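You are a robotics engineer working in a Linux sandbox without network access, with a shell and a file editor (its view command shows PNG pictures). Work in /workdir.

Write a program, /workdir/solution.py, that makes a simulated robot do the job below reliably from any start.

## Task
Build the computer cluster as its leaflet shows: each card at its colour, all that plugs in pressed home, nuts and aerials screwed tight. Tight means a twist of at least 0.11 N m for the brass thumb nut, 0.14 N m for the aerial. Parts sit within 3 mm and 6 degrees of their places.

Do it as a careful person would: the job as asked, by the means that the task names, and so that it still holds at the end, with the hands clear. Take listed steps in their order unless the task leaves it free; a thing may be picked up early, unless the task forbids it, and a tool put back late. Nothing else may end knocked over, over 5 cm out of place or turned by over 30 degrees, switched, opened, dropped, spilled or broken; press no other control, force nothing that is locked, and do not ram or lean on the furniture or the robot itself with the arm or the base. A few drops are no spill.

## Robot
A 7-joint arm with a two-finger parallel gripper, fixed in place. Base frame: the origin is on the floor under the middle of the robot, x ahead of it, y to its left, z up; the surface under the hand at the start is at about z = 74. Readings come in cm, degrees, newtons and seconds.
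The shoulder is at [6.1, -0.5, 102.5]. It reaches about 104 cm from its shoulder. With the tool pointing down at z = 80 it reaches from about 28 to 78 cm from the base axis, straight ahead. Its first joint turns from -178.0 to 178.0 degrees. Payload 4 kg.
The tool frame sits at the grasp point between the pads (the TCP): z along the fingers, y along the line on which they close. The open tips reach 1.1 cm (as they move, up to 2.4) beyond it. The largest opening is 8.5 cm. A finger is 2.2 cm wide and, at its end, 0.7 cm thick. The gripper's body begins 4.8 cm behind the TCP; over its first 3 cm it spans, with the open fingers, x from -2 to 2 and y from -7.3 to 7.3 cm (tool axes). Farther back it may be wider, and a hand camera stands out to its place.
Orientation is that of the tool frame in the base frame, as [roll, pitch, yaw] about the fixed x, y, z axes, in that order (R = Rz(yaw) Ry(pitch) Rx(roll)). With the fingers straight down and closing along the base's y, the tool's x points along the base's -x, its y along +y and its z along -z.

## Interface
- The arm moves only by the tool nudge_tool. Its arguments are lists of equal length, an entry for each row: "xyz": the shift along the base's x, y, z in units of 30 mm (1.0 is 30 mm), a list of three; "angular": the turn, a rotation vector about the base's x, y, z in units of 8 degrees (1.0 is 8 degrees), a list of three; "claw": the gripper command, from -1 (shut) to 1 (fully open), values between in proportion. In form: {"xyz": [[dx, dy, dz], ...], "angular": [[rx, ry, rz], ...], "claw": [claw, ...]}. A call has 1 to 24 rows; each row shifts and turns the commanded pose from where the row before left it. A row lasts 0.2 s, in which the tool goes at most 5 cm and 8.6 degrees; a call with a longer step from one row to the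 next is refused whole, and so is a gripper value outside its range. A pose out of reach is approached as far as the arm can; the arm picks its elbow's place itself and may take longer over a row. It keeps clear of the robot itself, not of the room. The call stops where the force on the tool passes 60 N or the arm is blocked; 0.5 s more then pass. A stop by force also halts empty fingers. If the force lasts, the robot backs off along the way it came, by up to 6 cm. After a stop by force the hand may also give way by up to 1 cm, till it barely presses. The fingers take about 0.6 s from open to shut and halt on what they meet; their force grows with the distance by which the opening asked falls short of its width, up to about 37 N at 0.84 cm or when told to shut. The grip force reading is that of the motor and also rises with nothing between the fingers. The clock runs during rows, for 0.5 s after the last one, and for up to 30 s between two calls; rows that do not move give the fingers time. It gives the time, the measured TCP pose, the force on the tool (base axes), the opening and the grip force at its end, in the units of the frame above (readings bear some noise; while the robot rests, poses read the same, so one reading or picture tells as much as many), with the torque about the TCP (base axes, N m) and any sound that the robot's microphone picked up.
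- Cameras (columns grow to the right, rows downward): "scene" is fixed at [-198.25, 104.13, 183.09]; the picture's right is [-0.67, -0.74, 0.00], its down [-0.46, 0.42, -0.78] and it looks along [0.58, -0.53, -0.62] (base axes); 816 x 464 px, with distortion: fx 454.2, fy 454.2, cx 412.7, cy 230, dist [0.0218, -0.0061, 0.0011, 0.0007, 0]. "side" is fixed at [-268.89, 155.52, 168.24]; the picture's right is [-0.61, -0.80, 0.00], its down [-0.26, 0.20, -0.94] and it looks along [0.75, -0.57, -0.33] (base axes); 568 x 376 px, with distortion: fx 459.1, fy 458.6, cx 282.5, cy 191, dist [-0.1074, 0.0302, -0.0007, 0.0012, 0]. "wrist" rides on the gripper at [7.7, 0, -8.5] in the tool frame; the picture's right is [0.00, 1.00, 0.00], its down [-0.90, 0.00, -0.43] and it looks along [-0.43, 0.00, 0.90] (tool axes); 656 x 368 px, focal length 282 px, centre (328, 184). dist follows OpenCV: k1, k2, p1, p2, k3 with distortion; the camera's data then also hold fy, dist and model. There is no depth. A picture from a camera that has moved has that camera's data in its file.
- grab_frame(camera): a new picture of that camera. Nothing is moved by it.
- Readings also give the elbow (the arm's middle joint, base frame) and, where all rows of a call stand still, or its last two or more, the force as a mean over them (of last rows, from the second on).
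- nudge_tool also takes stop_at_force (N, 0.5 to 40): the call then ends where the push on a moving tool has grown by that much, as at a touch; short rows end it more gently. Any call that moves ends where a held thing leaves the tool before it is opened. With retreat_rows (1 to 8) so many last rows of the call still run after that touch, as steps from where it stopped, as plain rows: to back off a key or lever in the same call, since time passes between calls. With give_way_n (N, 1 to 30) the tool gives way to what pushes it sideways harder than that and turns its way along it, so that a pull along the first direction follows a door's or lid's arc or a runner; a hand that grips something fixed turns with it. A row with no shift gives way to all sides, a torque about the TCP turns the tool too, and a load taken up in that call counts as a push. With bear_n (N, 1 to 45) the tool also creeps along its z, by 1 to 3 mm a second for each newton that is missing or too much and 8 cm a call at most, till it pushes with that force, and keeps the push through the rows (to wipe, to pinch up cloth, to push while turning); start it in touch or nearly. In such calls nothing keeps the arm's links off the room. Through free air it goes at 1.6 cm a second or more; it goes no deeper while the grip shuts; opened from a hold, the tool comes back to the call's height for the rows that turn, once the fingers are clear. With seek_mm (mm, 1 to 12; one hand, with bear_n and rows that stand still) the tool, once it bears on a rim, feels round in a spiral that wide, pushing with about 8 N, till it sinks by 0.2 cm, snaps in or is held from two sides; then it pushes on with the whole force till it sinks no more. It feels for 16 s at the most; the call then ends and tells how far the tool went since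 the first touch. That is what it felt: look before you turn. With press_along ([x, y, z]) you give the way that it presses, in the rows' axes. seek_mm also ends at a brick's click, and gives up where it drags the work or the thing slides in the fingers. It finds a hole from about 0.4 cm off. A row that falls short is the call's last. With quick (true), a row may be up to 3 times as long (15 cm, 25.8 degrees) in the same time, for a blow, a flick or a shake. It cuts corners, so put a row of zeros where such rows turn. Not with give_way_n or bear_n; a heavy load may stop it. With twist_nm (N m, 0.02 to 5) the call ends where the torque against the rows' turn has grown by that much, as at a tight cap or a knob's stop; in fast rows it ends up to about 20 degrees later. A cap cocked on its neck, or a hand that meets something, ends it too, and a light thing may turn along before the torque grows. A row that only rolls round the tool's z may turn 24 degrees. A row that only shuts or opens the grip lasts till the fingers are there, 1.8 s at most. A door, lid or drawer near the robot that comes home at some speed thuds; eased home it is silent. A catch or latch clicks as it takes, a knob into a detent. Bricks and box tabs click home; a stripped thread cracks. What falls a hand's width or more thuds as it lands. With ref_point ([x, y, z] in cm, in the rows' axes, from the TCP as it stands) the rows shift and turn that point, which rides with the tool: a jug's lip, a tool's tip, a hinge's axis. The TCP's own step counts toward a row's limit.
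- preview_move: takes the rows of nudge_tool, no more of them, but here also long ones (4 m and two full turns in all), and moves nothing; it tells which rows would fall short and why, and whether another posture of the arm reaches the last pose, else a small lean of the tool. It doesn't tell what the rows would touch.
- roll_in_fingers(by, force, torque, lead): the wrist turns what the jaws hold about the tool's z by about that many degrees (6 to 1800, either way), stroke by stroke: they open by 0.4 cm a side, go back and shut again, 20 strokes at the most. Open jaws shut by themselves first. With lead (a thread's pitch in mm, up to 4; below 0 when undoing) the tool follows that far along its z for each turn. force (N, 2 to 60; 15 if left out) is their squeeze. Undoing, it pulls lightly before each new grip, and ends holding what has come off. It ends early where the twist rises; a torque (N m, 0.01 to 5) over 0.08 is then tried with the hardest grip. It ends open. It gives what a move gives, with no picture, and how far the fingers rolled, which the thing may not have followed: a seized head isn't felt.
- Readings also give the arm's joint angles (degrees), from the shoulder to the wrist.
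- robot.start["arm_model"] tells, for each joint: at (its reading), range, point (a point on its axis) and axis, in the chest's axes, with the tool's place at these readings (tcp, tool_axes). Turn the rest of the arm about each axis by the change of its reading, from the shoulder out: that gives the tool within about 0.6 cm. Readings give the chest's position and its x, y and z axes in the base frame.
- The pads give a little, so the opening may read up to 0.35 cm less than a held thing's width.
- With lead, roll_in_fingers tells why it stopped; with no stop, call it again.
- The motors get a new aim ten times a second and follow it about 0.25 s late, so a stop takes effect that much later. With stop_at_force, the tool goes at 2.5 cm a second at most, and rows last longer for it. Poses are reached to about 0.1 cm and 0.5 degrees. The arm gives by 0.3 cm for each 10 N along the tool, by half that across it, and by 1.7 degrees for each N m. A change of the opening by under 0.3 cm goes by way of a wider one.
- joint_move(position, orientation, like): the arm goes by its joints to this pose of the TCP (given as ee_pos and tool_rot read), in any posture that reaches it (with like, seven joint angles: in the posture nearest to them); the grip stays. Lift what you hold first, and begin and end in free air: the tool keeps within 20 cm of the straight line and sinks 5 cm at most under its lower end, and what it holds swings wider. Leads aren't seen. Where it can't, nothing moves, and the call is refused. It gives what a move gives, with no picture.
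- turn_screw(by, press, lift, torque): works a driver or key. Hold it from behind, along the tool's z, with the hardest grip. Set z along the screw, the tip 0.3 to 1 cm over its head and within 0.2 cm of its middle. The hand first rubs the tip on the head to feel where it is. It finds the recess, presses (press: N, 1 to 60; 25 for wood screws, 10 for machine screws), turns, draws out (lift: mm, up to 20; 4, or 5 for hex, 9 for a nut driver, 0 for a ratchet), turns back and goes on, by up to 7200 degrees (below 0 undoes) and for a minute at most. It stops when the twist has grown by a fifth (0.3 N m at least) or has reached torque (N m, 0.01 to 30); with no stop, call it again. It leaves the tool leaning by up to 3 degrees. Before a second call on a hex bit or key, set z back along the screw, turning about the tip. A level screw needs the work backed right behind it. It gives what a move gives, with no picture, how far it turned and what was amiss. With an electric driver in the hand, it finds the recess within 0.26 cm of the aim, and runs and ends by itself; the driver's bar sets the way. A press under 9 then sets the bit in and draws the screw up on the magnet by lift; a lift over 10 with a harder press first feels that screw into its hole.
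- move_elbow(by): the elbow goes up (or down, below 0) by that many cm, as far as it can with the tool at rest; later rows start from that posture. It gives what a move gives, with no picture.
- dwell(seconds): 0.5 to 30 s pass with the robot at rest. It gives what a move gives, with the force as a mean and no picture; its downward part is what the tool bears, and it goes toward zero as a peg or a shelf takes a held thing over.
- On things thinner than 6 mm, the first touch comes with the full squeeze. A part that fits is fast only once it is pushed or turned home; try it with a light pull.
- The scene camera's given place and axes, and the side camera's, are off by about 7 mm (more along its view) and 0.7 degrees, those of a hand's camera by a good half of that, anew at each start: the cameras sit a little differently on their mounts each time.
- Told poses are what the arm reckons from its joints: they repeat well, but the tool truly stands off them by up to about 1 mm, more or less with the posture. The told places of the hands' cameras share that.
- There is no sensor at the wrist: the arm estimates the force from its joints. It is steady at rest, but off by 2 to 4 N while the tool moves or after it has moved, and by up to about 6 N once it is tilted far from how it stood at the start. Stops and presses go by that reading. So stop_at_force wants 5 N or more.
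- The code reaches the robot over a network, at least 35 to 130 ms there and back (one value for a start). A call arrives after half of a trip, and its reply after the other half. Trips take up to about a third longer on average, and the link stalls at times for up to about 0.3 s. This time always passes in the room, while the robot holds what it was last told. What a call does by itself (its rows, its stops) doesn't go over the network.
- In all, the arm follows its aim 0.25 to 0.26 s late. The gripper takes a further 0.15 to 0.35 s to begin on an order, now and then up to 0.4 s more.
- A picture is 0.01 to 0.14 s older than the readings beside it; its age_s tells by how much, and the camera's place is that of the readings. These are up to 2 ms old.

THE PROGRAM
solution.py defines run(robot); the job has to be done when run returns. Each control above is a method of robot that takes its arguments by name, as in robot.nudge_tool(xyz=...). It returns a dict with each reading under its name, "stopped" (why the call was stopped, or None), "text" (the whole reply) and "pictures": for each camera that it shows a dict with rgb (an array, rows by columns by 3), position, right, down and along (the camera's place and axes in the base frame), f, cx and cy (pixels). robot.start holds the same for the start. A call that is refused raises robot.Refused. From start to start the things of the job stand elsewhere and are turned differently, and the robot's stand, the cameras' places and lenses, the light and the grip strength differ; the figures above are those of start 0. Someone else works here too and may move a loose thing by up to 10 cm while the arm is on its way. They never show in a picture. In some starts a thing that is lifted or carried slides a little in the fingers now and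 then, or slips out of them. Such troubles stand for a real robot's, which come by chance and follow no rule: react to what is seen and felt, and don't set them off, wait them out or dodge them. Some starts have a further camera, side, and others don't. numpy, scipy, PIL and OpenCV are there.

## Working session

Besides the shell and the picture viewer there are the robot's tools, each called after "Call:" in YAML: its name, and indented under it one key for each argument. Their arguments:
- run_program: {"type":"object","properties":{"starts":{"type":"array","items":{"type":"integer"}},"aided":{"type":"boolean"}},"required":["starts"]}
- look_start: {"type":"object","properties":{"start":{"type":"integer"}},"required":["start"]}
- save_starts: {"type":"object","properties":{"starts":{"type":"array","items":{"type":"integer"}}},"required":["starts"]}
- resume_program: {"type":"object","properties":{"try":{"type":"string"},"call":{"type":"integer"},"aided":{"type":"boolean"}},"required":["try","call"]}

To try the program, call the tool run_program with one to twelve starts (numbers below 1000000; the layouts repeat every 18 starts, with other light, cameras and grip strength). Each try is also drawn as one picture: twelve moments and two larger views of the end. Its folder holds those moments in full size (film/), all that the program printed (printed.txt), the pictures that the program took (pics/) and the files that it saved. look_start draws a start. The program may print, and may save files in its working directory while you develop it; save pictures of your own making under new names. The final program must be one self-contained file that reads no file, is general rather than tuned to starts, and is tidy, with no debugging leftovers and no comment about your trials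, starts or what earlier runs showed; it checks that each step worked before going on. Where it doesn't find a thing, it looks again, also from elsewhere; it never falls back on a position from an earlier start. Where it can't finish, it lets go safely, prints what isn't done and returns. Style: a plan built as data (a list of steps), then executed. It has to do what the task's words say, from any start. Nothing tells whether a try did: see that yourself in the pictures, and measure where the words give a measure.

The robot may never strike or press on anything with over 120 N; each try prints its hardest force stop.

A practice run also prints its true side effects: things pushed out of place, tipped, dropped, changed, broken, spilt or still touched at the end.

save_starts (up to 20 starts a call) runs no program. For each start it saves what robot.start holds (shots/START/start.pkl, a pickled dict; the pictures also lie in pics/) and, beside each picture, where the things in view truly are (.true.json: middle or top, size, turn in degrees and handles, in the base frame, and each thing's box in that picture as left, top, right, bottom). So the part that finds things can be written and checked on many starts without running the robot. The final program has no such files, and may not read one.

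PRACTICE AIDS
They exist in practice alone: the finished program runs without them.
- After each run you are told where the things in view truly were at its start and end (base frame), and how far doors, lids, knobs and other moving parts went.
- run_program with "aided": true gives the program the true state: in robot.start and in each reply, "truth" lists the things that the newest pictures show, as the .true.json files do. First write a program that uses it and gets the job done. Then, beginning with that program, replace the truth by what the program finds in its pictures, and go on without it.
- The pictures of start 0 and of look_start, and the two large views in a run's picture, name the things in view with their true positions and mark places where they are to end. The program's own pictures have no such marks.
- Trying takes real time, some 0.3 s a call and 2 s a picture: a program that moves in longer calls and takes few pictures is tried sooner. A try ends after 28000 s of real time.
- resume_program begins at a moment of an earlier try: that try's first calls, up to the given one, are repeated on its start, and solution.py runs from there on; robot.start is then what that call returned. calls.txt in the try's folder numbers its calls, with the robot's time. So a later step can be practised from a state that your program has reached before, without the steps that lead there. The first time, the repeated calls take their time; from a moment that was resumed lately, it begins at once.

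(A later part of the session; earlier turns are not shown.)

```bash
cd /workdir/dev; awk '1;/=== STEP 0/{exit}' ../runs/019_start126/log.txt | tr -s ' ' | cut -c1-170 | sort -u -s -k4 | head -50; cat pics.py; cat ../src/h_scout.py
```

```text
 52 p13 c30 === STEP 0 power module real 163 cpu 39 mem 252
 52 p13 c30 lens [-0.02 0.08 0.11 0. 0. -0. ]
 52 p13 c30 pocket aerial 0.02 d [ 0.01 -0. -0. ] [-0. 0.2 -0. ] ERR [-52.6 23.73 -0.05] yaw-0 tilt0/0
 52 p13 c30 pocket aerial 0.04 d [ 0. -0.01 -0. ] [ 0. 0. -0.] ERR [-49.75 20.89 -0.05] yaw-0 tilt0/0
 52 p13 c30 pocket blue card 0.00 d [-0. -0.02 0. ] [ 0. 0.1 -0.1] ERR [ 2.54 -2.55 -0.01] yaw-0 tilt3/3
 52 p13 c30 pocket blue card 0.06 d [ 0. -0.01 -0. ] [0. 0.1 0.1] ERR [-2.53 2.55 -0.01] yaw-0 tilt3/3
 52 p13 c30 pocket blue card 0.38 d [-0.01 -0.01 0. ] [0. 0.2 0.2] ERR [ 0.01 0.01 -0.01] yaw0 tilt3/3
 52 p13 c30 pocket boot stick 0.11 d [0.03 0.06 0. ] [-0. 0.3 -0. ] ERR [ 37.51 -36.73 -0.01] yaw-0 tilt0/0
 52 p13 c30 pocket boot stick 0.12 d [-0. 0.07 0. ] [-0. -0.1 -0. ] ERR [ 39.93 -39.18 -0.01] yaw-0 tilt0/0
 52 p13 c30 pocket boot stick 0.15 d [-0.03 0.08 0. ] [-0. -0.3 0. ] ERR [ 42.35 -41.6 -0.01] yaw-0 tilt0/0
 52 p13 c30 pocket boot stick 0.18 d [ 0.01 0.07 -0. ] [-0. 0.5 0. ] ERR [ 35.11 -34.34 -0.01] yaw0 tilt1/0
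 52 p13 c30 pocket drive 0.37 d [ 0.07 -0.01 -0.01] [ 0. -0.6 -0. ] ERR [-0.09 -0.04 -0.02] yaw-0 tilt1/0
 52 p13 c30 pocket drive 0.37 d [ 0.07 -0.01 -0.01] [-0. -0.6 -0.1] ERR [-0.09 -0.04 -0.02] yaw-0 tilt1/0
 52 p13 c30 pocket drive 0.41 d [ 0.06 -0. -0. ] [ 0. -0.4 -0.4] ERR [-0.05 -0.06 -0.02] yaw-0 tilt0/0
 52 p13 c30 pocket dust filter 0.42 d [ 0.07 0. -0. ] [ 0. -0.6 -0.3] ERR [-0.01 0.01 -0.02] yaw-0 tilt1/0
 52 p13 c30 pocket green card 0.05 d [ 0. -0.01 -0. ] [0. 0.1 0.1] ERR [-7.63 7.65 -0.01] yaw-0 tilt3/3
 52 p13 c30 pocket green card 0.12 d [-0. 0.01 -0. ] [ 0.1 0.1 -0.1] ERR [-2.54 2.56 -0.02] yaw-0 tilt3/3
 52 p13 c30 pocket green card 0.16 d [-0.01 -0.01 -0. ] [0. 0.1 0.2] ERR [-5.09 5.11 -0.01] yaw0 tilt3/3
 52 p13 c30 pocket green card 0.54 d [-0.05 0. 0. ] [0.1 0.4 0.3] ERR [-0.03 0.03 -0.01] yaw0 tilt3/3
 52 p13 c30 pocket power module 0.00 d [ 0. -0. 0.] [ 0. 0.1 -0. ] ERR [-49.65 62.68 0.43] yaw-39 tilt0/0
 52 p13 c30 pocket radio module 0.01 d [-0. -0.09 0. ] [ 0. -0.1 -0. ] ERR [-70.11 44.35 0.43] yaw-77 tilt0/0
 52 p13 c30 pocket red card 0.00 d [-0. 0. 0.] [0.1 0. 0.3] ERR [ 2.49 -2.49 -0.01] yaw0 tilt3/3
 52 p13 c30 pocket red card 0.03 d [-0. -0.01 -0. ] [0. 0.1 0.1] ERR [-2.59 2.6 -0.01] yaw-0 tilt3/3
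 52 p13 c30 pocket red card 0.06 d [ 0. 0.01 -0. ] [0. 0.2 0.3] ERR [-5.11 5.16 -0.02] yaw0 tilt3/3
 52 p13 c30 pocket red card 0.19 d [-0.02 0.01 0. ] [ 0.1 0.2 -0. ] ERR [-0.05 0.07 -0.01] yaw-0 tilt3/3
 52 p13 c30 pocket yellow card 0.00 d [-0. -0.01 -0. ] [0. 0.1 0.1] ERR [ 2.5 -2.5 -0.01] yaw-0 tilt3/3
 52 p13 c30 pocket yellow card 0.00 d [-0.01 0. 0. ] [0.1 0. 0.2] ERR [ 7.59 -7.59 -0.01] yaw0 tilt3/3
 52 p13 c30 pocket yellow card 0.01 d [-0.02 0.01 0. ] [0. 0.2 0.1] ERR [ 5.05 -5.03 -0.01] yaw-0 tilt3/3
 52 p13 c30 pocket yellow card 0.21 d [-0. 0. -0.] [0. 0.2 0.4] ERR [-0.02 0.06 -0.01] yaw0 tilt3/3
 52 p13 c30 spot aerial 0.62 at [57.27 21.88 78.45] [0. 0. 1.] d [0. 0. 0.] [0. 0. 0.] ERR [-0.03 -0.02 -0.45] yaw49 tilt0/0
 52 p13 c30 spot aerial 0.64 at [60.07 19.06 78.45] [0. 0. 1.] d [0. 0. 0.] [0. 0. 0.] ERR [-0.03 -0.04 -0.45] yaw45 tilt0/0
 52 p13 c30 spot aerial rack 0.21 at [ 6.13 44.2 74.65] [0. 0. 1.] d [0. 0. 0.] [0. 0. 0.] 
 52 p13 c30 spot boot stick 0.25 at [14.63 48.71 74.38] [-1. -0. -0.] d [0. 0. 0.] [0. 0. 0.] ERR [ 5.53 -5.89 -1.82] yaw-88 tilt90/0
 52 p13 c30 spot boot stick 0.28 at [57.83 19.98 74.76] [-0. 1. -0.] d [0. 0. 0.] [0. 0. 0.] ERR [ 48.73 -34.62 -1.44] yaw85 tilt90/0
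 52 p13 c30 spot boot stick 0.29 at [57.78 22.92 74.76] [-0. 1. -0.] d [0. 0. 0.] [0. 0. 0.] ERR [ 48.68 -31.68 -1.44] yaw-90 tilt90/0
 52 p13 c30 spot boot stick 0.31 at [ 5.91 57.61 74.38] [-1. 0. -0.] d [0. 0. 0.] [0. 0. 0.] ERR [-0.69 0.61 -1.82] yaw79 tilt90/0
 52 p13 c30 spot card rack 0.59 at [24.02 67.2 74.86] [-0. 0. 1.] d [0. 0. 0.] [0. 0. 0.] 
 52 p13 c30 spot drive rack 0.56 at [62.88 31.12 74.84] [0. 0. 1.] d [0. 0. 0.] [0. 0. 0.] 
 52 p13 c30 spot fan 0.65 at [32.82 30.04 76.96] [-0. -0. 1.] d [0. 0. 0.] [0. 0. 0.] ERR [ 0.02 0.04 -0.04] yaw-0 tilt0/0
 52 p13 c30 spot locking bar 0.40 at [46.27 15.48 74.39] [ 0. -0. 1.] d [0. 0. 0.] [0. 0. 0.] ERR [ 34.37 -45.62 -0.01] yaw-20 tilt0/0
 52 p13 c30 spot module rack 0.24 at [ 4.88 69.41 74.6 ] [ 0. -0. 1.] d [0. 0. 0.] [0. 0. 0.] 
 52 p13 c30 spot power module 0.31 at [57.45 9.66 75.67] [ 0. -0. 1.] d [0. 0. 0.] [0. 0. 0.] ERR [-0.05 -0.04 -0.03] yaw0 tilt0/0
 52 p13 c30 spot radio module 0.44 at [72.1 22.28 75.28] [-0. -0. 1.] d [0. 0. 0.] [0. 0. 0.] ERR [-0. -0.02 -0.02] yaw-0 tilt0/0
 52 p13 c30 spot red card 0.37 at [25.5 65.66 78.18] [-0. 0. 1.] d [0. 0. 0.] [0. 0. 0.] ERR [ 0. -0.04 -0.42] yaw-0 tilt0/3
 52 p13 c30 spot stick rack 0.29 at [47.88 16.69 74.63] [-0. -0. 1.] d [0. 0. 0.] [0. 0. 0.] 
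 52 p13 c30 spot thumb nut 0.52 at [34.95 22.61 74.63] [-0. -0. 1.] d [0. 0. 0.] [0. 0. 0.] 
 52 p13 c30 spot thumb nut 0.54 at [25.72 35.73 74.63] [-0. 0. 1.] d [0. 0. 0.] [0. 0. 0.] 
 52 p13 c30 spot yellow card 0.06 at [54.13 -0.25 74.84] [-1. 0. -0.] d [0. 0. 0.] [0. 0. 0.] ERR [ 33.73 -71.05 -3.76] yaw-30 tilt90/3
from D import *
# usage: pics.py cols run:pic ...
ims=[];lab=[];C={}
for a in sys.argv[2:]:
    r,ps=a.split(':'); r=r.replace('_','_start'); L=C.setdefault(r,None) or load_run(r)
    for p in ps.split(','):
        ims.append(np.ascontiguousarray(cv2.imdecode(L[int(p)]['p']['rgb'],1)[::-1,::-1,::-1])); lab.append(a.split(':')[0]+':'+p)
c=int(sys.argv[1]); k=min(1,2.1/c)
show([cv2.resize(i,None,fx=k,fy=k,interpolation=cv2.INTER_AREA) for i in ims],c,lab)

# ---------------------------------------------------------------- getting about and looking

CRUISE = TABLE + 11.5       # the least height at which the hand and its load travel
SURVEY = (                  # (azimuth, radius) of a spot, and the camera's (roll, distance, lean)
    [((azimuth, 62), (150, 43, 18)) for azimuth in (10, 40, 70)]
    + [((azimuth, 68), (80, 34, -10)) for azimuth in (65, 38, 10)]
    + [((azimuth, 42), (0, 38, 0)) for azimuth in (15, 48, 80)])
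SEARCHES = (                # from what distance to look round a place, else the survey's shift; the least resemblance
    (30, -7, 1.5 * SEEN), (None, 0, 1.5 * SEEN), (21, 7, SEEN), (None, 14, 0.75 * SEEN))
CALIBRATION = [(-145, 28, -10), (-90, 28, 25), (0, 28, -15), (90, 28, -20), (145, 28, 15)]


def viewpoint(target, bearing, distance, lean):
    """The tool pose from which the camera sees the target clear of the fingers."""
    sight = turn(EY, -15) @ pose(-EZ * distance)
    return hand_pose(target, bearing) @ turn(EY, -lean) @ pose(sight[:3, 3] - NOMINAL_MOUNT[:3, 3])


class Scout:
    """Takes the hand safely over the bench, and finds things with its camera."""

    def __init__(self, arm, scene):
        self.arm, self.scene = arm, scene

    def moving_bodies(self, tool):
        """The hand with its load; an empty one also as it is when it has opened."""
        loads = [(part.kind.shape, tool @ part.place) for part in self.scene.held_by(self.arm)]
        return [(hand_shape(round(self.arm.opening, 1)), tool)] + (loads or [(hand_shape(WIDEST), tool)])

    def above(self, tool, level):
        lowest = min(shape.lowest(at) for shape, at in self.moving_bodies(tool))
        return raised(tool, max(0, level - lowest))

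    def room(self, tool, limit):
        """The gap, up to the limit, between the hand with its load and the other things."""
        others = self.scene.bodies(self.arm)
        return min(clearance(shape, at, others, limit) for shape, at in self.moving_bodies(tool))

    def is_free(self, tool, margin=1.5):
        return self.room(tool, margin) >= margin

    def cruise(self, target):
        """Goes over the target by the lowest free way, opening an empty hand, and tells whether it got there."""
        arm = self.arm
        for level in CRUISE + np.arange(0, 20, 1.5):
            ends = [arm.eased(self.above(tool, level)) for tool in (arm.at, target)]
            path = [arm.eased(tool) for tool in arm.line(*ends, 3.5)]
            if all(map(self.is_free, path)):
                break
        rise = arm.line(arm.at, self.above(arm.at, level), 2.5)
        if apart(arm.at, rise[-1])[0] > 0.3:
            arm.glide(*map(arm.eased, rise[1:]))
        arm.lift_elbow()
        if not self.scene.held_by(arm):
            arm.aperture = WIDEST
        arm.glide(*path[1:])
        if arm.opening < arm.aperture - 0.3:
            arm.nudge()
        return np.less(apart(arm.at, path[-1]), (1.5, 6)).all()

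    def travel(self, target):
        """Goes over the target, by way of the plain posture if the arm is wound up."""
        if self.arm.wound_up or not self.cruise(target):
            debug("unwind", self.arm.reply["joint angles"], target[:3, 3])
            self.arm.glide(self.arm.eased(self.above(self.arm.at, CRUISE + 10)))
            self.arm.unwind(self.arm.at[:3, 3] if self.scene.chassis.missing else self.scene.chassis.middle)
            debug("unwound", self.arm.reply["joint angles"])
            if not self.cruise(target):
                raise Setback("the arm did not get there")

    def look(self, tool=None):
        if tool is not None:
            self.travel(tool)
        picture = self.arm.robot.grab_frame(camera="wrist")["pictures"]["wrist"]
        view = View(picture, self.arm.opening, self.scene.lens)
        self.arm.agree_with(view)
        return view

    def look_at(self, target, roll, distance, lean):
        return self.look(viewpoint(target, bearing_of(target - self.arm.shoulder) + roll, distance, lean))

    def survey(self, shift=0):
        """Views of the whole table, from places that are turned by the shift (degrees)."""
        base = pose([*self.arm.shoulder[:2], TABLE])
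        return [self.look_at(apply(base @ turn(EZ, azimuth + shift), EX * radius), *camera)
                for (azimuth, radius), camera in SURVEY]

    def look_round(self, thing, distance, count):
        """Views of a thing's place from several sides that leave it in sight."""
        arm, others = self.arm, self.scene.bodies(thing, self.arm)
        target = thing.middle
        options, centre = [], self.scene.chassis.middle
        for bearing, lean, more in itertools.product(range(0, 360, 20), (-15, 0, 15, 30), (0, 5)):
            tool = viewpoint(target, bearing, distance + more, lean)
            if (arm.reaches(tool) and norm(tool[:2, 3]) > 26 and arm.keeps_off_walls(tool, centre, target)
                    and self.above(tool, CRUISE)[2, 3] < tool[2, 3] + 1 and self.is_free(tool, 2)):
                sight = np.linspace(target, (tool @ NOMINAL_MOUNT)[:3, 3], 40)
                room = min(shape.distance(apply(inverse(at), sight[4:]), 2) for shape, at in [(GROUND, pose()), *others])
                options.append((tool, unit(sight[-1] - target), room - more / 15))
        views, sights = [], []
        for _ in range(min(count, len(options))):
            roll = arm.attitude(arm.at)[0]
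            merits = [merit - abs(arm.attitude(tool)[0] - roll) / 150 - abs(sight[2] - 0.88)
                      + 4 * min([0.65] + [norm(sight - taken) for taken in sights])
                      for tool, sight, merit in options]
            tool, sight, _ = options.pop(int(np.argmax(merits)))
            sights.append(sight)
            with contextlib.suppress(Setback):
                views.append(self.look(tool))
        return views

    def take_stock(self):
        """Finds the chassis, calibrates the camera on it, finds all else, and gives the slots' colours."""
        scene = self.scene
        views = self.survey()
        scene.balance_colours(views)
        for shift in (12, 24, None):
            if scene.find_chassis(views, self.arm.shoulder):
                break
            if shift is None:
                raise Setback("the chassis was not found")
            views += self.survey(shift)
        close = [self.look_at(apply(scene.chassis.at, 2 * EZ), *camera) for camera in CALIBRATION]
        scene.calibrate(views + close)
        views += close
        debug("lens", step_between(pose(), scene.lens.offset))
        for thing in [scene.leaflet, *scene.racks]:
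            self.spot(thing, views, 36 if thing is scene.leaflet else 48)
        self.spot_parts(views)
        scene.first_clear_spots = scene.clear_spots
        return scene.read_labels(views)

    def take_stock_again(self):
        """Finds the chassis and the loose parts anew, as any of them may have been moved."""
        scene = self.scene
        self.locate(scene.chassis)
        views = self.survey()
        for part in scene.parts:
            if part.holder is None or part.holder in scene.racks:
                part.place, part.holder, part.missing, part.quality = part.at, None, True, 0
        self.spot_parts(views)

    def spot_parts(self, views):
        scene, centre = self.scene, self.scene.chassis.middle[:2]
        scene.fill_racks(views)
        for part in scene.parts:
            if part.missing:
                self.spot(part, views, 52)
        scene.clear_spots = TableMap(views, scene.bodies(), centre - 45, centre + 45).clear_spots()

    def spot(self, thing, views, span):
        """Notes a thing where the views show it best within a span of the chassis."""
        for score, at in self.scene.sightings(thing, views, self.scene.chassis.middle, span)[:1]:
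            if score > (1.4 if thing.imprint else 0.7) * SEEN:
                thing.put(at)
            debug("spot", thing, score, at)

    def inspect(self, thing, least=SEEN):
        """Looks closely at and round a thing's supposed place, and tells whether it is there."""
        scene, size = self.scene, thing.kind.shape.radius
        views = self.look_round(thing, 20 + 0.5 * size, 3 if thing.imprint and not thing.holder else 2)
        if not views:
            return False
        if thing.holder:
            return scene.follow(thing, views)
        supposed = [thing.at] + [at for _, at in scene.sightings(thing, views, thing.middle, size + 10)[:1]]
        found = [(0, thing.at)]
        for at, (slack, trust) in itertools.product(supposed, ((ON_TABLE, 1), (ANYHOW, ASKEW))):
            thing.put(at)
            seen = scene.refit(thing, views, slack)
            if seen and scene.may_lie(thing, seen[1]) and (
                    slack is ON_TABLE or clearance(thing.kind.shape, seen[1], scene.bodies(thing)) < 0.4):
                found.append((trust * seen[0], seen[1]))
        score, at = max(found, key=lambda entry: entry[0])
        debug("inspect", thing, score, at, np.array([entry[0] for entry in found[1:]]))
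        thing.put(at)
        thing.quality = score
        if thing.kind.lettering:
            scene.read_lettering(thing, views)
        return score > least

    def locate(self, thing):
        """Makes sure of a thing's pose: where it was, else near there, else anywhere on the table."""
        scene = self.scene
        if not thing.missing and self.inspect(thing):
            return
        last = thing.at
        for distance, shift, least in SEARCHES:
            thing.place, thing.holder, thing.missing, thing.quality = last, None, True, 0
            if distance and last is not None:
                views, centre, span = self.look_round(thing, distance, 6), thing.middle, distance - 5
            else:
                views, centre, span = self.survey(shift), scene.chassis.middle, 60
            scene.fill_racks(views)
            if not thing.missing and self.inspect(thing):
                return
            thing.place, thing.holder, thing.missing, tried = last, None, True, []
            for score, at in scene.sightings(thing, views, centre, span):
                if score > 0.6 * least and len(tried) < 3 and all(norm(at[:2, 3] - spot) > 5 for spot in tried):
                    tried.append(at[:2, 3])
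                    thing.put(at)
                    if self.inspect(thing, least):
                        return
                    thing.missing = True
        thing.place, thing.holder, thing.missing = last, None, True
        raise Setback(f"the {thing.kind.name} was not found")
```

```bash
cd /workdir; cat src/f_scene.py src/d_search.py
```

```text
# ---------------------------------------------------------------- keeping track of the things

SEEN = 0.25     # the least resemblance at which a thing counts as seen
ASKEW = 0.87    # how far to trust a pose that is not a plain rest on the table
ON_TABLE = (1, 1, 0.01, 0.03, 0.03, 10)
IN_POCKET = (0.1, 0.1, 0.01, 0.3, 2, 1)
IN_SEAT = (0.03, 0.03, 0.3, 0.3, 1, 1)
IN_FINGERS = (0.001, 0.03, 0.001, 1, 0.01, 0.3)
ANYHOW = (1, 1, 0.5, 10, 10, 10)


@dataclass(eq=False)
class Thing:
    """A thing on the table, or one that a holder (the arm, the chassis or a rack) carries."""
    kind: Kind
    place: np.ndarray = None    # its pose, in the holder's frame if it has one
    holder: object = None
    missing: bool = True        # it is not at that place, or has not been found yet
    quality: float = 0.0        # its resemblance when it was last seen from nearby
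    imprint: Imprint = None     # of its latest grip
    misses: tuple = ()          # tool poses in which it could not be gripped

    @property
    def at(self):
        return self.holder.at @ self.place if self.holder else self.place

    @property
    def middle(self):
        return apply(self.at, self.kind.shape.middle)

    def put(self, at, holder=None):
        self.place = inverse(holder.at) @ at if holder else at
        self.holder, self.missing = holder, False


class Scene:
    """What is known of the bench, and the ways to bring that up to date from pictures."""

    def __init__(self, kinds):
        self.lens = Lens()
        self.chassis, self.leaflet = Thing(CHASSIS), Thing(LEAFLET)
        self.racks = [Thing(kind) for kind in RACKS]
        self.parts = [Thing(kind) for kind in kinds]
        self.first_clear_spots = self.clear_spots = None

    def bodies(self, *without):
        """The shapes and poses of the known things, but for the given ones and what they hold."""
        return [(thing.kind.shape, thing.at) for thing in [self.chassis, self.leaflet, *self.racks, *self.parts]
                if not thing.missing and thing not in without and thing.holder not in without]

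    def held_by(self, holder):
        return [part for part in self.parts if part.holder is holder and not part.missing]

    def loaded_shape(self, thing):
        """The shape of a thing with what it holds; a rack not yet found is taken to be filled."""
        loads = [(part.kind, part.place) for part in self.held_by(thing)]
        if thing.missing:
            loads += [(kind, place) for kind, place in thing.kind.pockets if kind not in (POWER, RADIO)]
        solids = [solid.placed(place) for kind, place in loads for solid in kind.shape.solids]
        return Shape(thing.kind.shape.solids + solids) if solids else thing.kind.shape

    def roomy_spots(self, part, shoulder, count=12):
        """Spots for a part on the bare table among the other things, each with its merit by room and reach."""
        spots, room = self.clear_spots
        known = [apply(at, shape.corners).reshape(-1, 3) for shape, at in self.bodies(part)]
        room = np.min([room, 3 - beyond(np.vstack(known), spots), *(beyond(body, spots) for body in known)], axis=0)
        merits = (np.minimum(room, 8) + np.minimum(room, 4.5) - 0.1 * abs(norm(spots - shoulder[:2], axis=1) - 50)
                  - 0.1 * norm(spots - self.chassis.middle[:2], axis=1))
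        for _ in range(count):
            yield merits.max(), spots[merits.argmax()]
            merits[norm(spots - spots[merits.argmax()], axis=1) < 6] = -np.inf

    def balance_colours(self, views):
        """Takes the colour cast from the mat, the only large thing that is more green than red."""
        colours = np.vstack([view.rgb[::4, ::4].reshape(-1, 3) for view in views]).astype(np.float32)
        red, green, _ = colours.T
        mat = colours[(green > 1.04 * red) & (green < 1.35 * red) & (green > 70)]
        if len(mat) > 1000:
            self.lens.gain = np.float32(MAT[:3]) / np.median(mat, 0)

    def calibrate(self, views):
        """Fits the camera's place on its mount together with the chassis."""
        self.chassis.put(fit(CHASSIS.shape, self.chassis.at, views, self.bodies(self.chassis),
                             (1, 1, 0.02, 0.1, 0.1, 3), (9, 6, 4, 3, 2, 1.5, 1.5),
                             lens_slack=(0.4, 0.4, 0.6, 0.5, 0.5, 0.5)))

    def find_chassis(self, views, centre):
        """Tells whether the views show the chassis, once the camera is calibrated on it."""
        found = [(1.6 * SEEN, None, pose())]
        for _, at in self.sightings(self.chassis, views, centre, 90)[:3]:
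            self.lens.offset = pose()
            self.chassis.put(at)
            self.calibrate(views)
            found.append((resemblance(CHASSIS.shape, self.chassis.at, views, [])[0], self.chassis.at, self.lens.offset))
        _, self.chassis.place, self.lens.offset = max(found, key=lambda entry: entry[0])
        self.chassis.missing = self.chassis.place is None
        return not self.chassis.missing

    def read_labels(self, views):
        """For each colour of card, the slot whose label has that colour."""
        shown = []
        for x in SLOTS:
            label = apply(self.chassis.at, [(x, LABEL_Y, BOARD_TOP + 0.01)])
            colours = []
            for view in views:
                pixel, tracer = view.project(label), Tracer(view, self.bodies())
                if view.inside(pixel)[0] and tuple(tracer.paints[tracer.cast(pixel)[1][0]]) == LABEL:
                    colours.append(view.colours(pixel[None])[0, 0])
            if not colours:
                raise Setback("a slot's label could not be seen")
            shown.append(tone(np.median(colours, 0))[1])
        hues = {colour: tone(np.array(paint[:3]))[1] for colour, paint in CARD_PAINTS.items()}
        order = min(itertools.permutations(hues),
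                    key=lambda colours: norm(np.array([hues[colour] for colour in colours]) - shown))
        return dict(zip(order, SLOTS))

    def sightings(self, thing, views, centre, span):
        """Where round the centre the views show the thing, the best first."""
        if not views:
            return []
        others = self.bodies(thing)
        table_map = TableMap(views, others, centre[:2] - span, centre[:2] + span)
        found = search(table_map, thing.kind, self.loaded_shape(thing), others)
        if thing.imprint and span < 30:
            fallen = Silhouettes(views, others, thing.kind.shape, self.was_bare).search(thing.at, span)
            found += [(ASKEW * score, at) for score, at in fallen]
        return best_first((score, at) for score, at in found
                          if norm(at[:2, 3] - centre[:2]) < span and self.may_lie(thing, at))

    def was_bare(self, points):
        """Whether the points are over the table where nothing unknown was at first, and not behind the leaflet."""
        spots, room = self.first_clear_spots
        bare = np.r_[room, 0][KDTree(spots).query(points[..., :2], distance_upper_bound=1)[1]] > 0
        if not self.leaflet.missing:
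            local = apply(inverse(self.leaflet.at), points)
            bare &= (local[..., 1] < 2) | (abs(local[..., 0]) > 18)
        return bare

    def may_lie(self, thing, at):
        """Whether a thing would bear on something there and overlap nothing; a fallen one needs a spot that was bare."""
        shape, others = thing.kind.shape, self.bodies(thing, self.leaflet)
        core = apply(at, shape.solids[0].corners.mean(0))
        if thing.imprint and not self.was_bare(core):
            return False
        if any(other.distance(apply(inverse(other_at), [core]), 0) < -0.1 for other, other_at in others):
            return False
        return -0.6 < min(clearance(shape, at, others), shape.lowest(at) - TABLE) < 0.4

    def refit(self, thing, views, slack, pivot=None):
        """The resemblance and pose of a thing near its known pose, or None if the views hide it."""
        shape, others = self.loaded_shape(thing), self.bodies(thing)
        fits = [fit(shape, thing.at, views, others, slack, reaches, pivot)
                for reaches in ((3, 2, 1.5), (12, 8, 5, 3, 2, 1.5))]
        near, far = ((*resemblance(shape, at, views, others), at) for at in fits)
        score, points, at = far if far[0] > 1.1 * near[0] else near
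        return (score, at) if points > 12 else None

    def read_lettering(self, part, views):
        """Turns a part's pose over if the views show its lettering at the other end."""
        shape, others = part.kind.shape, self.bodies(part)
        width, bottom, top = part.kind.lettering
        y, z = np.mgrid[-width / 2:width / 2:0.08, bottom:top:0.08]

        def ink(at):
            total = 0
            for view in views:
                facing = unit(apply(inverse(at), view.camera[:3, 3]) - shape.middle)[0]
                local = apply(inverse(view.camera) @ at, np.dstack([0 * y + np.sign(facing) * shape.high[0], y, z]))
                pixels = view.pixels(local)
                depth = Tracer(view, others).cast(pixels.reshape(-1, 2))[0].reshape(y.shape)
                shown = cv2.erode(np.uint8(view.inside(pixels) & (depth > local[..., 2])), np.ones((9, 9)))
                strokes = cv2.morphologyEx(view.colours(pixels).mean(2), cv2.MORPH_BLACKHAT, np.ones((5, 1)))
                total += max(abs(facing) - 0.2, 0) * (np.clip(strokes - 2, 0, 6) * shown).sum()
            return total

        over = part.at @ pose(2 * shape.middle) @ turn(EX, 180)
        debug("ink", part, ink(part.at), ink(over))
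        if ink(over) > ink(part.at):
            part.put(over)

    def follow(self, thing, views):
        """Brings a thing's pose up to date, and tells whether it is still about where it was."""
        slack, pivot = (IN_POCKET, thing.at) if thing.holder else (ON_TABLE, None)
        score, at = self.refit(thing, views, slack, pivot) or (0, None)
        debug("follow", thing, score, at)
        if score < max(SEEN, 0.55 * thing.quality):
            return False
        thing.put(at, thing.holder)
        return True

    def follow_along(self, part, view):
        """Finds where along its length a part stands between the fingers, and tells whether it does."""
        shape, others, found = part.kind.shape, self.bodies(part), []
        for shift in np.arange(-1.2, 1.3, 0.3):
            start = part.at @ pose(EY * shift)
            at = fit(shape, start, [view], others, (0.05, 0.5, 0.001, 0.01, 2, 3), (5, 3, 2, 1.5), start)
            found.append((resemblance(shape, at, [view], others)[0] - 0.02 * abs(shift), at))
        score, at = max(found, key=lambda entry: entry[0])
        debug("follow", part, score, at, np.array([entry[0] for entry in found]))
        part.put(part.at @ pose(EY * (inverse(part.at) @ at)[1, 3]))
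        part.quality = 0
        return score > 0.7 * SEEN

    def shows(self, part, views):
        """Whether the views show a part in the place that it is thought to have."""
        score, at = self.refit(part, views, IN_SEAT, part.at) or (0, None)
        debug("confirm", part, score, at)
        return score > SEEN / 2 and norm(apply(at, part.kind.shape.middle) - part.middle) < 1

    def follow_in_fingers(self, part, view):
        """Brings a held part's pose up to date: it may have slid between the pads, or hang askew."""
        shape, others, tool = part.kind.shape, self.bodies(part), view.tool
        slid, pads, found = tool @ part.imprint.find(view), tool @ pose(1.7 * EZ), []
        for skew in (0, -2, 2) if part.kind in CARDS.values() else (0,):
            at = fit(shape, pads @ turn(EX, skew) @ inverse(pads) @ slid, [view], others, IN_FINGERS, pivot=pads)
            found.append((resemblance(shape, at, [view], others)[0] - 0.01 * abs(skew), at))
        score, at = max(found, key=lambda entry: entry[0])
        debug("held", part, score, at if score > 1.5 * SEEN else slid)
        part.put(at if score > 1.5 * SEEN else slid, part.holder)

    def fill_racks(self, views):
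        """Looks in the racks' free pockets for the parts that are missing."""
        for part in self.parts:
            if part.missing:
                last_place, found = part.place, []
                for holder, at in self.free_pockets(part.kind):
                    part.put(at, holder)
                    near = best_views(part.kind.shape, at, views, self.bodies(part))
                    seen = near and self.refit(part, near, IN_POCKET, at)
                    debug("pocket", part, *(seen or (0, None)))
                    if seen and seen[0] > SEEN:
                        found.append((*seen, holder))
                part.place, part.holder, part.missing = last_place, None, True
                if found:
                    part.put(*max(found, key=lambda entry: entry[0])[1:])

    def free_pockets(self, kind):
        """The racks' empty pockets that take the kind, as (rack, pose) pairs."""
        return [(holder, holder.at @ place) for holder in self.racks if not holder.missing
                for taken, place in holder.kind.pockets
                if np.allclose(taken.shape.high, kind.shape.high)
                and all(norm(part.place[:2, 3] - place[:2, 3]) > 1 for part in self.held_by(holder))]

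# ---------------------------------------------------------------- searching the table

def best_first(found):
    """Entries that begin with a score, sorted by it."""
    return sorted(found, key=lambda entry: -entry[0])


def best_views(shape, at, views, others, count=4):
    """The views that show the shape largest and least hidden."""
    points = apply(at, np.vstack([shape.solids[0].corners, shape.middle]) * 0.7 + shape.middle * 0.3)
    merits = []
    for view in views:
        local = apply(inverse(view.camera), points)
        pixels = view.pixels(local)
        shown = view.inside(pixels) & (local[:, 2] > 2)
        if shown.any():
            shown &= Tracer(view, others).cast(pixels)[0] > local[:, 2] - 0.3
        merits.append(shown.mean() ** 2 / norm(local[-1]))
    return [views[k] for k in np.argsort(merits)[::-1][:count] if merits[k] > 0]


def ring_round(points, margin, height, count=20):
    """Evenly spaced points round the given ones, as seen from above."""
    ring = points[ConvexHull(points[:, :2]).vertices] * [1, 1, 0] + EZ * height
    sides = np.roll(ring, -1, 0) - ring
    share, side = spread_along(sides, count)
    return ring[side] + share * sides[side] + margin * unit(np.cross(sides[side], EZ))


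def template(shape, rest):
    """Points on and round a resting shape, each with a paint and a weight for or against it."""
    shape = Shape([solid.placed(rest) for solid in shape.solids])
    spots = shape.low + (shape.high - shape.low) * (np.arange(1, 45)[:, None] * [0.7549, 0.5698, 0] % 1)
    slope = shape.planes[..., 2] + 1e-9
    heights = -(np.einsum("sfk,nk->nsf", shape.planes[..., :2], spots[:, :2]) + shape.planes[..., 3]) / slope
    tops = np.where(slope > 0, heights, np.inf).min(2)
    tops[tops < np.where(slope < 0, heights, -np.inf).max(2)] = -np.inf
    spots[:, 2] = tops.max(1) - 0.15
    on_top = [(spot, shape.solids[k].paint) for spot, k in zip(spots, tops.argmax(1)) if spot[2] > -np.inf]
    top_paint = statistics.mode(paint for _, paint in on_top)
    top_height = np.median([spot[2] for spot, _ in on_top])
    main, corners = shape.solids[0], shape.corners.reshape(-1, 3)
    points = [(spot, paint, 1 / len(on_top)) for spot, paint in on_top]
    for ring, paint, weight in (
            (ring_round(corners, 0.8, top_height), top_paint, -1),
            (ring_round(main.corners, -0.3, main.corners[:, 2].min() + 0.3), main.paint, 0.7),
            (ring_round(corners, 1.5, TABLE, 12), MAT, 0.5), (ring_round(corners, 1.5, TABLE, 12), WOOD, 0.5)):
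        points += [(spot, paint, weight / len(ring)) for spot in ring]
    return points


class TableMap:
    """Looks at a patch of the table from several views at once, for things not yet known."""
    CELL = 0.4

    def __init__(self, views, bodies, low, high):
        self.views, self.low = views, np.asarray(low, float)
        self.size = tuple(int(cells) for cells in (high - self.low) / self.CELL)
        self.free = [self.unexplained(view, bodies) for view in views]
        self.tinted, self.layers = {}, {}

    @staticmethod
    def unexplained(view, bodies):
        """The pixels that neither the hand nor a known body covers."""
        mask = np.ones(view.rgb.shape[:2], np.uint8)
        for shape, at in bodies + [view.hand]:
            for corners in apply(inverse(view.camera) @ at, shape.corners):
                if corners[:, 2].max() > 1:
                    cv2.fillConvexPoly(mask, cv2.convexHull(view.pixels(corners).astype(np.int32)), 0)
        return cv2.erode(mask, np.ones((5, 5)))

    def layer(self, paint, height, unseen=0.14):
        """For each cell at that height, how much like the paint it looks."""
        if paint not in self.tinted:
            self.tinted[paint] = [
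                cv2.blur(cv2.merge([likeness_table(paint)[view.colour_index] * free, 255 * free]), (3, 3))
                for view, free in zip(self.views, self.free)]
        if (paint, height) not in self.layers:
            plane = np.array([[self.CELL, 0, self.low[0]], [0, self.CELL, self.low[1]], [0, 0, height], EZ])
            self.layers[paint, height] = np.float32(0)
            for view, image in zip(self.views, self.tinted[paint]):
                lens = np.c_[EX * view.focal, EY * view.focal, [*view.centre, 1]]
                self.layers[paint, height] += cv2.warpPerspective(
                    image, lens @ (inverse(view.camera) @ plane)[:3], self.size,
                    flags=cv2.INTER_LINEAR | cv2.WARP_INVERSE_MAP)
        total = self.layers[paint, height]
        return (total[..., 0] + 180 * unseen) / (total[..., 1] + 180)

    def clear_spots(self):
        """Places on the table, each with its distance from the table's edge and from unknown things."""
        bare = sum(self.layer(paint, TABLE, 0.4) for paint in (MAT, WOOD))
        _, patches = cv2.connectedComponents(cv2.medianBlur(np.uint8(bare > 0.68), 5))
        table = np.uint8(patches == np.bincount(patches[patches > 0], minlength=1).argmax())
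        room = cv2.distanceTransform(table, cv2.DIST_L2, 3)
        cells = np.indices(self.size).T[::2, ::2].reshape(-1, 2)
        return self.low + cells * self.CELL, room[::2, ::2].ravel() * self.CELL

    def candidates(self, points, symmetry, count):
        """The likeliest poses of a template, each with its score."""
        spots = np.array([spot for spot, _, _ in points])
        radius = norm(spots[:, :2], axis=1).max()
        edge = int(radius / self.CELL) + 2
        keys = [(paint, round(spot[2] * 3) / 3, weight) for spot, paint, weight in points]
        layers = {key: np.pad(self.layer(*key[:2]), edge, constant_values=0.14) * key[2] for key in set(keys)}
        yaws = np.arange(0, 360 / symmetry, 5 if radius > 5 else 15) if symmetry else [0]
        best, best_yaw = np.zeros((2,) + self.size[::-1], np.float32)
        for yaw in yaws:
            score = np.zeros_like(best)
            for key, (x, y, _) in zip(keys, np.rint(apply(turn(EZ, yaw), spots) / self.CELL).astype(int) + edge):
                score += layers[key][y:y + self.size[1], x:x + self.size[0]]
            best_yaw[score > best] = yaw
            best = np.maximum(best, score)
        found = []
        while len(found) < count and best.max() > 0.55:
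            _, score, _, (x, y) = cv2.minMaxLoc(best)
            found.append((score, pose([*(self.low + np.array([x, y]) * self.CELL), 0]) @ turn(EZ, best_yaw[y, x])))
            cv2.circle(best, (x, y), int(0.6 * radius / self.CELL) + 1, 0, -1)
        return found


def search(table_map, kind, shape, others):
    """The poses at which the views show a thing of that kind, with their scores, the best first."""
    rests = [raised(rest, TABLE) for rest in kind.rests]
    marks = [(spot + TABLE * EZ, paint, weight) for spot, paint, weight in kind.marks]
    guesses = [(score, at, rest) for rest in rests for score, at in table_map.candidates(
        marks or template(shape, rest), kind.symmetry if abs(rest[2, 2]) > 0.99 else 1, 5)]
    found = []
    for rank, (_, at, rest) in enumerate(best_first(guesses)[:5 + 2 * len(rests)]):
        views = best_views(shape, at @ rest, table_map.views, others)
        yaws = (0, 180) if kind.symmetry == 1 or abs(rest[2, 2]) < 0.99 else (0,)
        if rank < len(rests) and shape.radius < 6 and kind.symmetry:
            yaws = [yaw + more for yaw in yaws for more in (0, 45, 90, 135)]
        for yaw in yaws if views else ():
            fitted = fit(shape, at @ turn(EZ, yaw) @ rest, views, others, (2, 2, 0.01, 0.03, 0.03, 30), (7, 5, 3, 2))
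            score, points = resemblance(shape, fitted, views, others)
            found.append((score * points / (points + 15), fitted))
    return best_first(found)


def edges_by_direction(colours, count):
    """For each of several directions, from 0 to 1, how clearly each pixel lies on an edge that runs that way."""
    down, right = np.gradient(np.log(np.float32(colours) + 15), axis=(0, 1))
    slopes = np.array([norm(down * np.cos(angle) - right * np.sin(angle), axis=2)
                       for angle in np.linspace(0, np.pi, count, False, dtype=np.float32)])
    clear = np.maximum(slopes - 2 * np.roll(slopes, count // 2, 0), 0) ** 2
    return clear / (clear + 0.06 ** 2)


class Silhouettes:
    """Looks in several views at once for a part in any pose, as it may have fallen on other things."""
    DIRECTIONS = 12

    def __init__(self, views, bodies, shape, allowed):
        self.views, self.bodies, self.shape, self.allowed = views, bodies, shape, allowed
        paint = shape.solids[0].paint
        self.clues, self.edges = zip(*(self.clues_in(view, paint) for view in views))
        body = Shape([solid for solid in shape.solids if solid.paint == paint])
        points, self.normals, _ = body.skin(100)
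        self.centre = points.mean(0)
        self.points = points - self.centre
        starts, runs = body.edges[:, 0], body.edges[:, 1] - body.edges[:, 0]
        share, edge = spread_along(runs, 120)
        self.rim = starts[edge] + share * runs[edge] - self.centre, unit(runs[edge])
        self.rim_normals, self.outline_only = body.edge_normals[edge], body.outline_only[edge]

    def clues_in(self, view, paint):
        """How much more each pixel looks like the paint than like what is known there, and the unexpected edges."""
        tracer, (height, width) = Tracer(view, self.bodies), view.rgb.shape[:2]
        grid = np.mgrid[:width:2, :height:2].T + 0.5
        on_table = self.allowed(np.array([view.at_height(row, TABLE) for row in grid]))
        depth, solid, normal, on_table = (np.repeat(np.repeat(image, 2, 0), 2, 1)[:height, :width]
                                          for image in (*zip(*map(tracer.cast, grid)), on_table))
        known = 255 * (solid < 0) * ~on_table
        for expected in {tuple(row) for row in tracer.paints}:
            mask = cv2.dilate(np.uint8((tracer.paints == expected).all(1))[solid], np.ones((5, 5)))
            for other in (MAT, WOOD) if expected == MAT else (expected,):
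                known = np.maximum(known, mask * likeness_table(other)[view.colour_index])
        own, known = likeness_table(paint, likeness_in_glare)[view.colour_index] / 255, known / 255
        drawn = cv2.blur(shaded(tracer.paints[solid, :3], normal @ tracer.up[:, None]), (4, 4))
        edges = [cv2.GaussianBlur(cv2.dilate(seen, None) * (1 - 0.7 * cv2.dilate(expected, None)), (0, 0), 1.5)
                 for seen, expected in zip(*(edges_by_direction(image, self.DIRECTIONS)
                                             for image in (view.smooth, drawn)))]
        clues = np.dstack([(own - known - 0.04) / (own + known + 0.1), np.minimum(depth, 999)])
        return np.float32(clues), np.vstack(edges)

    @staticmethod
    def read(view, clues, points):
        """The pixels of the points, the clue at each, and whether it is in sight."""
        local = apply(np.float32(inverse(view.camera)), np.float32(points))
        pixels = np.float32(view.pixels(local))
        clue, depth = cv2.split(cv2.remap(clues, pixels, None, cv2.INTER_NEAREST))
        return pixels, clue, depth > np.maximum(local[..., 2], 1)

    def seeds(self, centre, span, count):
        """The allowed spots over the table that look most like the part from all sides."""
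        steps = np.arange(-span, span, 0.35)
        cells = np.stack(np.meshgrid(steps, steps, np.arange(0.3, 14, 0.35)), -1) + [*centre[:2], TABLE]
        merits = np.zeros(cells.shape[:3])
        for level in range(cells.shape[2]):
            _, clues, shown = map(np.array, zip(*(self.read(*pair, cells[:, :, level])
                                                  for pair in zip(self.views, self.clues))))
            merits[..., level] = ((clues * shown).sum(0) - 1) / (shown.sum(0) + 1)
        merits, seeds = uniform_filter(merits, 3), []
        likely = (merits > -0.25) & self.allowed(cells[:, :, :1])
        cells, merits = cells[likely], merits[likely]
        while len(cells) and len(seeds) < count:
            seeds.append(cells[merits.argmax()])
            farther = norm(cells - seeds[-1], axis=1) > self.shape.radius
            cells, merits = cells[farther], merits[farther]
        return seeds

    def cover(self, places, axes):
        """For each of many poses, the sum of the clues within the part's silhouettes and of the edges along them."""
        points, rim, ahead = (local @ axes.swapaxes(1, 2) + places[:, None]
                              for local in (self.points, self.rim[0], sum(self.rim)))
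        total = 0
        for view, clues, edges in zip(self.views, self.clues, self.edges):
            sight = np.einsum("nk,nkj->nj", unit(view.camera[:3, 3] - places), axes)
            _, clue, shown = self.read(view, clues, points)
            clue = np.where(points[..., 2] < TABLE - 0.1, -1, clue * shown)
            total += 4 * (np.maximum(sight @ self.normals.T, 0) * clue).mean(1)
            pixels, _, shown = self.read(view, clues, rim)
            run = view.project(ahead) - pixels
            direction = np.rint(np.arctan2(run[..., 1], run[..., 0]) * self.DIRECTIONS / np.pi) % self.DIRECTIONS
            pixels[..., 1] += direction * len(clues)
            first, second = (sight @ self.rim_normals[:, k].T > 0 for k in (0, 1))
            drawn = (first | second) & ~(first & second & self.outline_only)
            found = cv2.remap(edges, pixels, None, cv2.INTER_LINEAR)
            total += 2 * (found * (shown & drawn)).sum(1) / (drawn.sum(1) + 5)
        return total

    def climb(self, seed, likely_axes, groups=5, size=50):
        """The poses near the seed that cover most clues, each the best of a group of random walkers."""
        count = groups * size
        axes = Rotation.from_quat(chance.normal(size=(count, 4))).as_matrix()
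        axes[:size] = likely_axes
        places = seed + chance.normal(0, 0.25 * self.shape.radius, (count, 3))
        scores = self.cover(places, axes)
        for stride in np.geomspace(0.6, 0.03, 45):
            turned = Rotation.from_rotvec(chance.normal(0, stride, (count, 3))).as_matrix() @ axes
            shifted = places + chance.normal(0, 0.4 * stride * self.shape.radius, (count, 3))
            tried = self.cover(shifted, turned)
            better = tried > scores
            axes[better], places[better], scores[better] = turned[better], shifted[better], tried[better]
            ranks = np.argsort(-scores.reshape(groups, size))[:, np.arange(size) % (size * 7 // 8)]
            kept = (ranks + size * np.arange(groups)[:, None]).ravel()
            axes, places, scores = axes[kept], places[kept], scores[kept]
        return [(scores[k], pose(places[k], axes[k])) for k in range(0, count, size)]

    def search(self, last, span):
        """The poses round its last one at which the views show the part, with their scores."""
        guesses, tried, found = [], [], []
        for seed in self.seeds(apply(last, self.centre), span, 10):
            guesses += self.climb(seed, last[:3, :3])
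        for _, guess in best_first(guesses)[:3]:
            guesses += self.climb(guess[:3, 3], last[:3, :3])
        for _, guess in best_first(guesses):
            views = best_views(self.shape, guess @ pose(-self.centre), self.views, self.bodies)
            if views and len(tried) < 20 and all(np.greater(apart(guess, at), (0.7, 15)).any() for at in tried):
                for flip in (pose(), *(turn(axis, 180) for axis in np.eye(3))):
                    tried.append(guess @ flip)
                    at = fit(self.shape, tried[-1] @ pose(-self.centre), views, self.bodies,
                             (1, 1, 1, 20, 20, 20), (5, 4, 3, 2), guess)
                    score, points = resemblance(self.shape, at, views, self.bodies)
                    found.append((score * points / (points + 15), at))
        return found
```

```bash
cd /workdir/dev; python pics.py 3 019_126:0,1,2,3,4,5,6,7,8; grep -h "spot [a-z]* rack" ../runs/019_*/log.txt ../runs/018_*/log.txt | awk '{print $5,$7}' | sort | awk '{a[$1]=a[$1]" "$2} END{for(k in a) print k,a[k]}'
```

```text
drive  0.56 0.56 0.56 0.56 0.60 0.61 0.62 0.62 0.65 0.65 0.65 0.66 0.67 0.67 0.68 0.69 0.69 0.70 0.71
module  0.24 0.65 0.67 0.68 0.69 0.71 0.71 0.71 0.71 0.73 0.74 0.75 0.75 0.75 0.76 0.77 0.77 0.77 0.79
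card  0.50 0.51 0.52 0.53 0.53 0.53 0.59 0.60 0.60 0.61 0.62 0.62 0.64 0.64 0.65 0.66 0.67 0.68 0.68
aerial  0.21 0.56 0.59 0.65 0.66 0.68 0.69 0.69 0.70 0.71 0.71 0.73 0.74 0.75 0.75 0.76 0.76 0.76 0.78
stick  0.29 0.57 0.58 0.58 0.58 0.59 0.59 0.60 0.62 0.65 0.65 0.66 0.67 0.69 0.70 0.70 0.70 0.70 0.72
```

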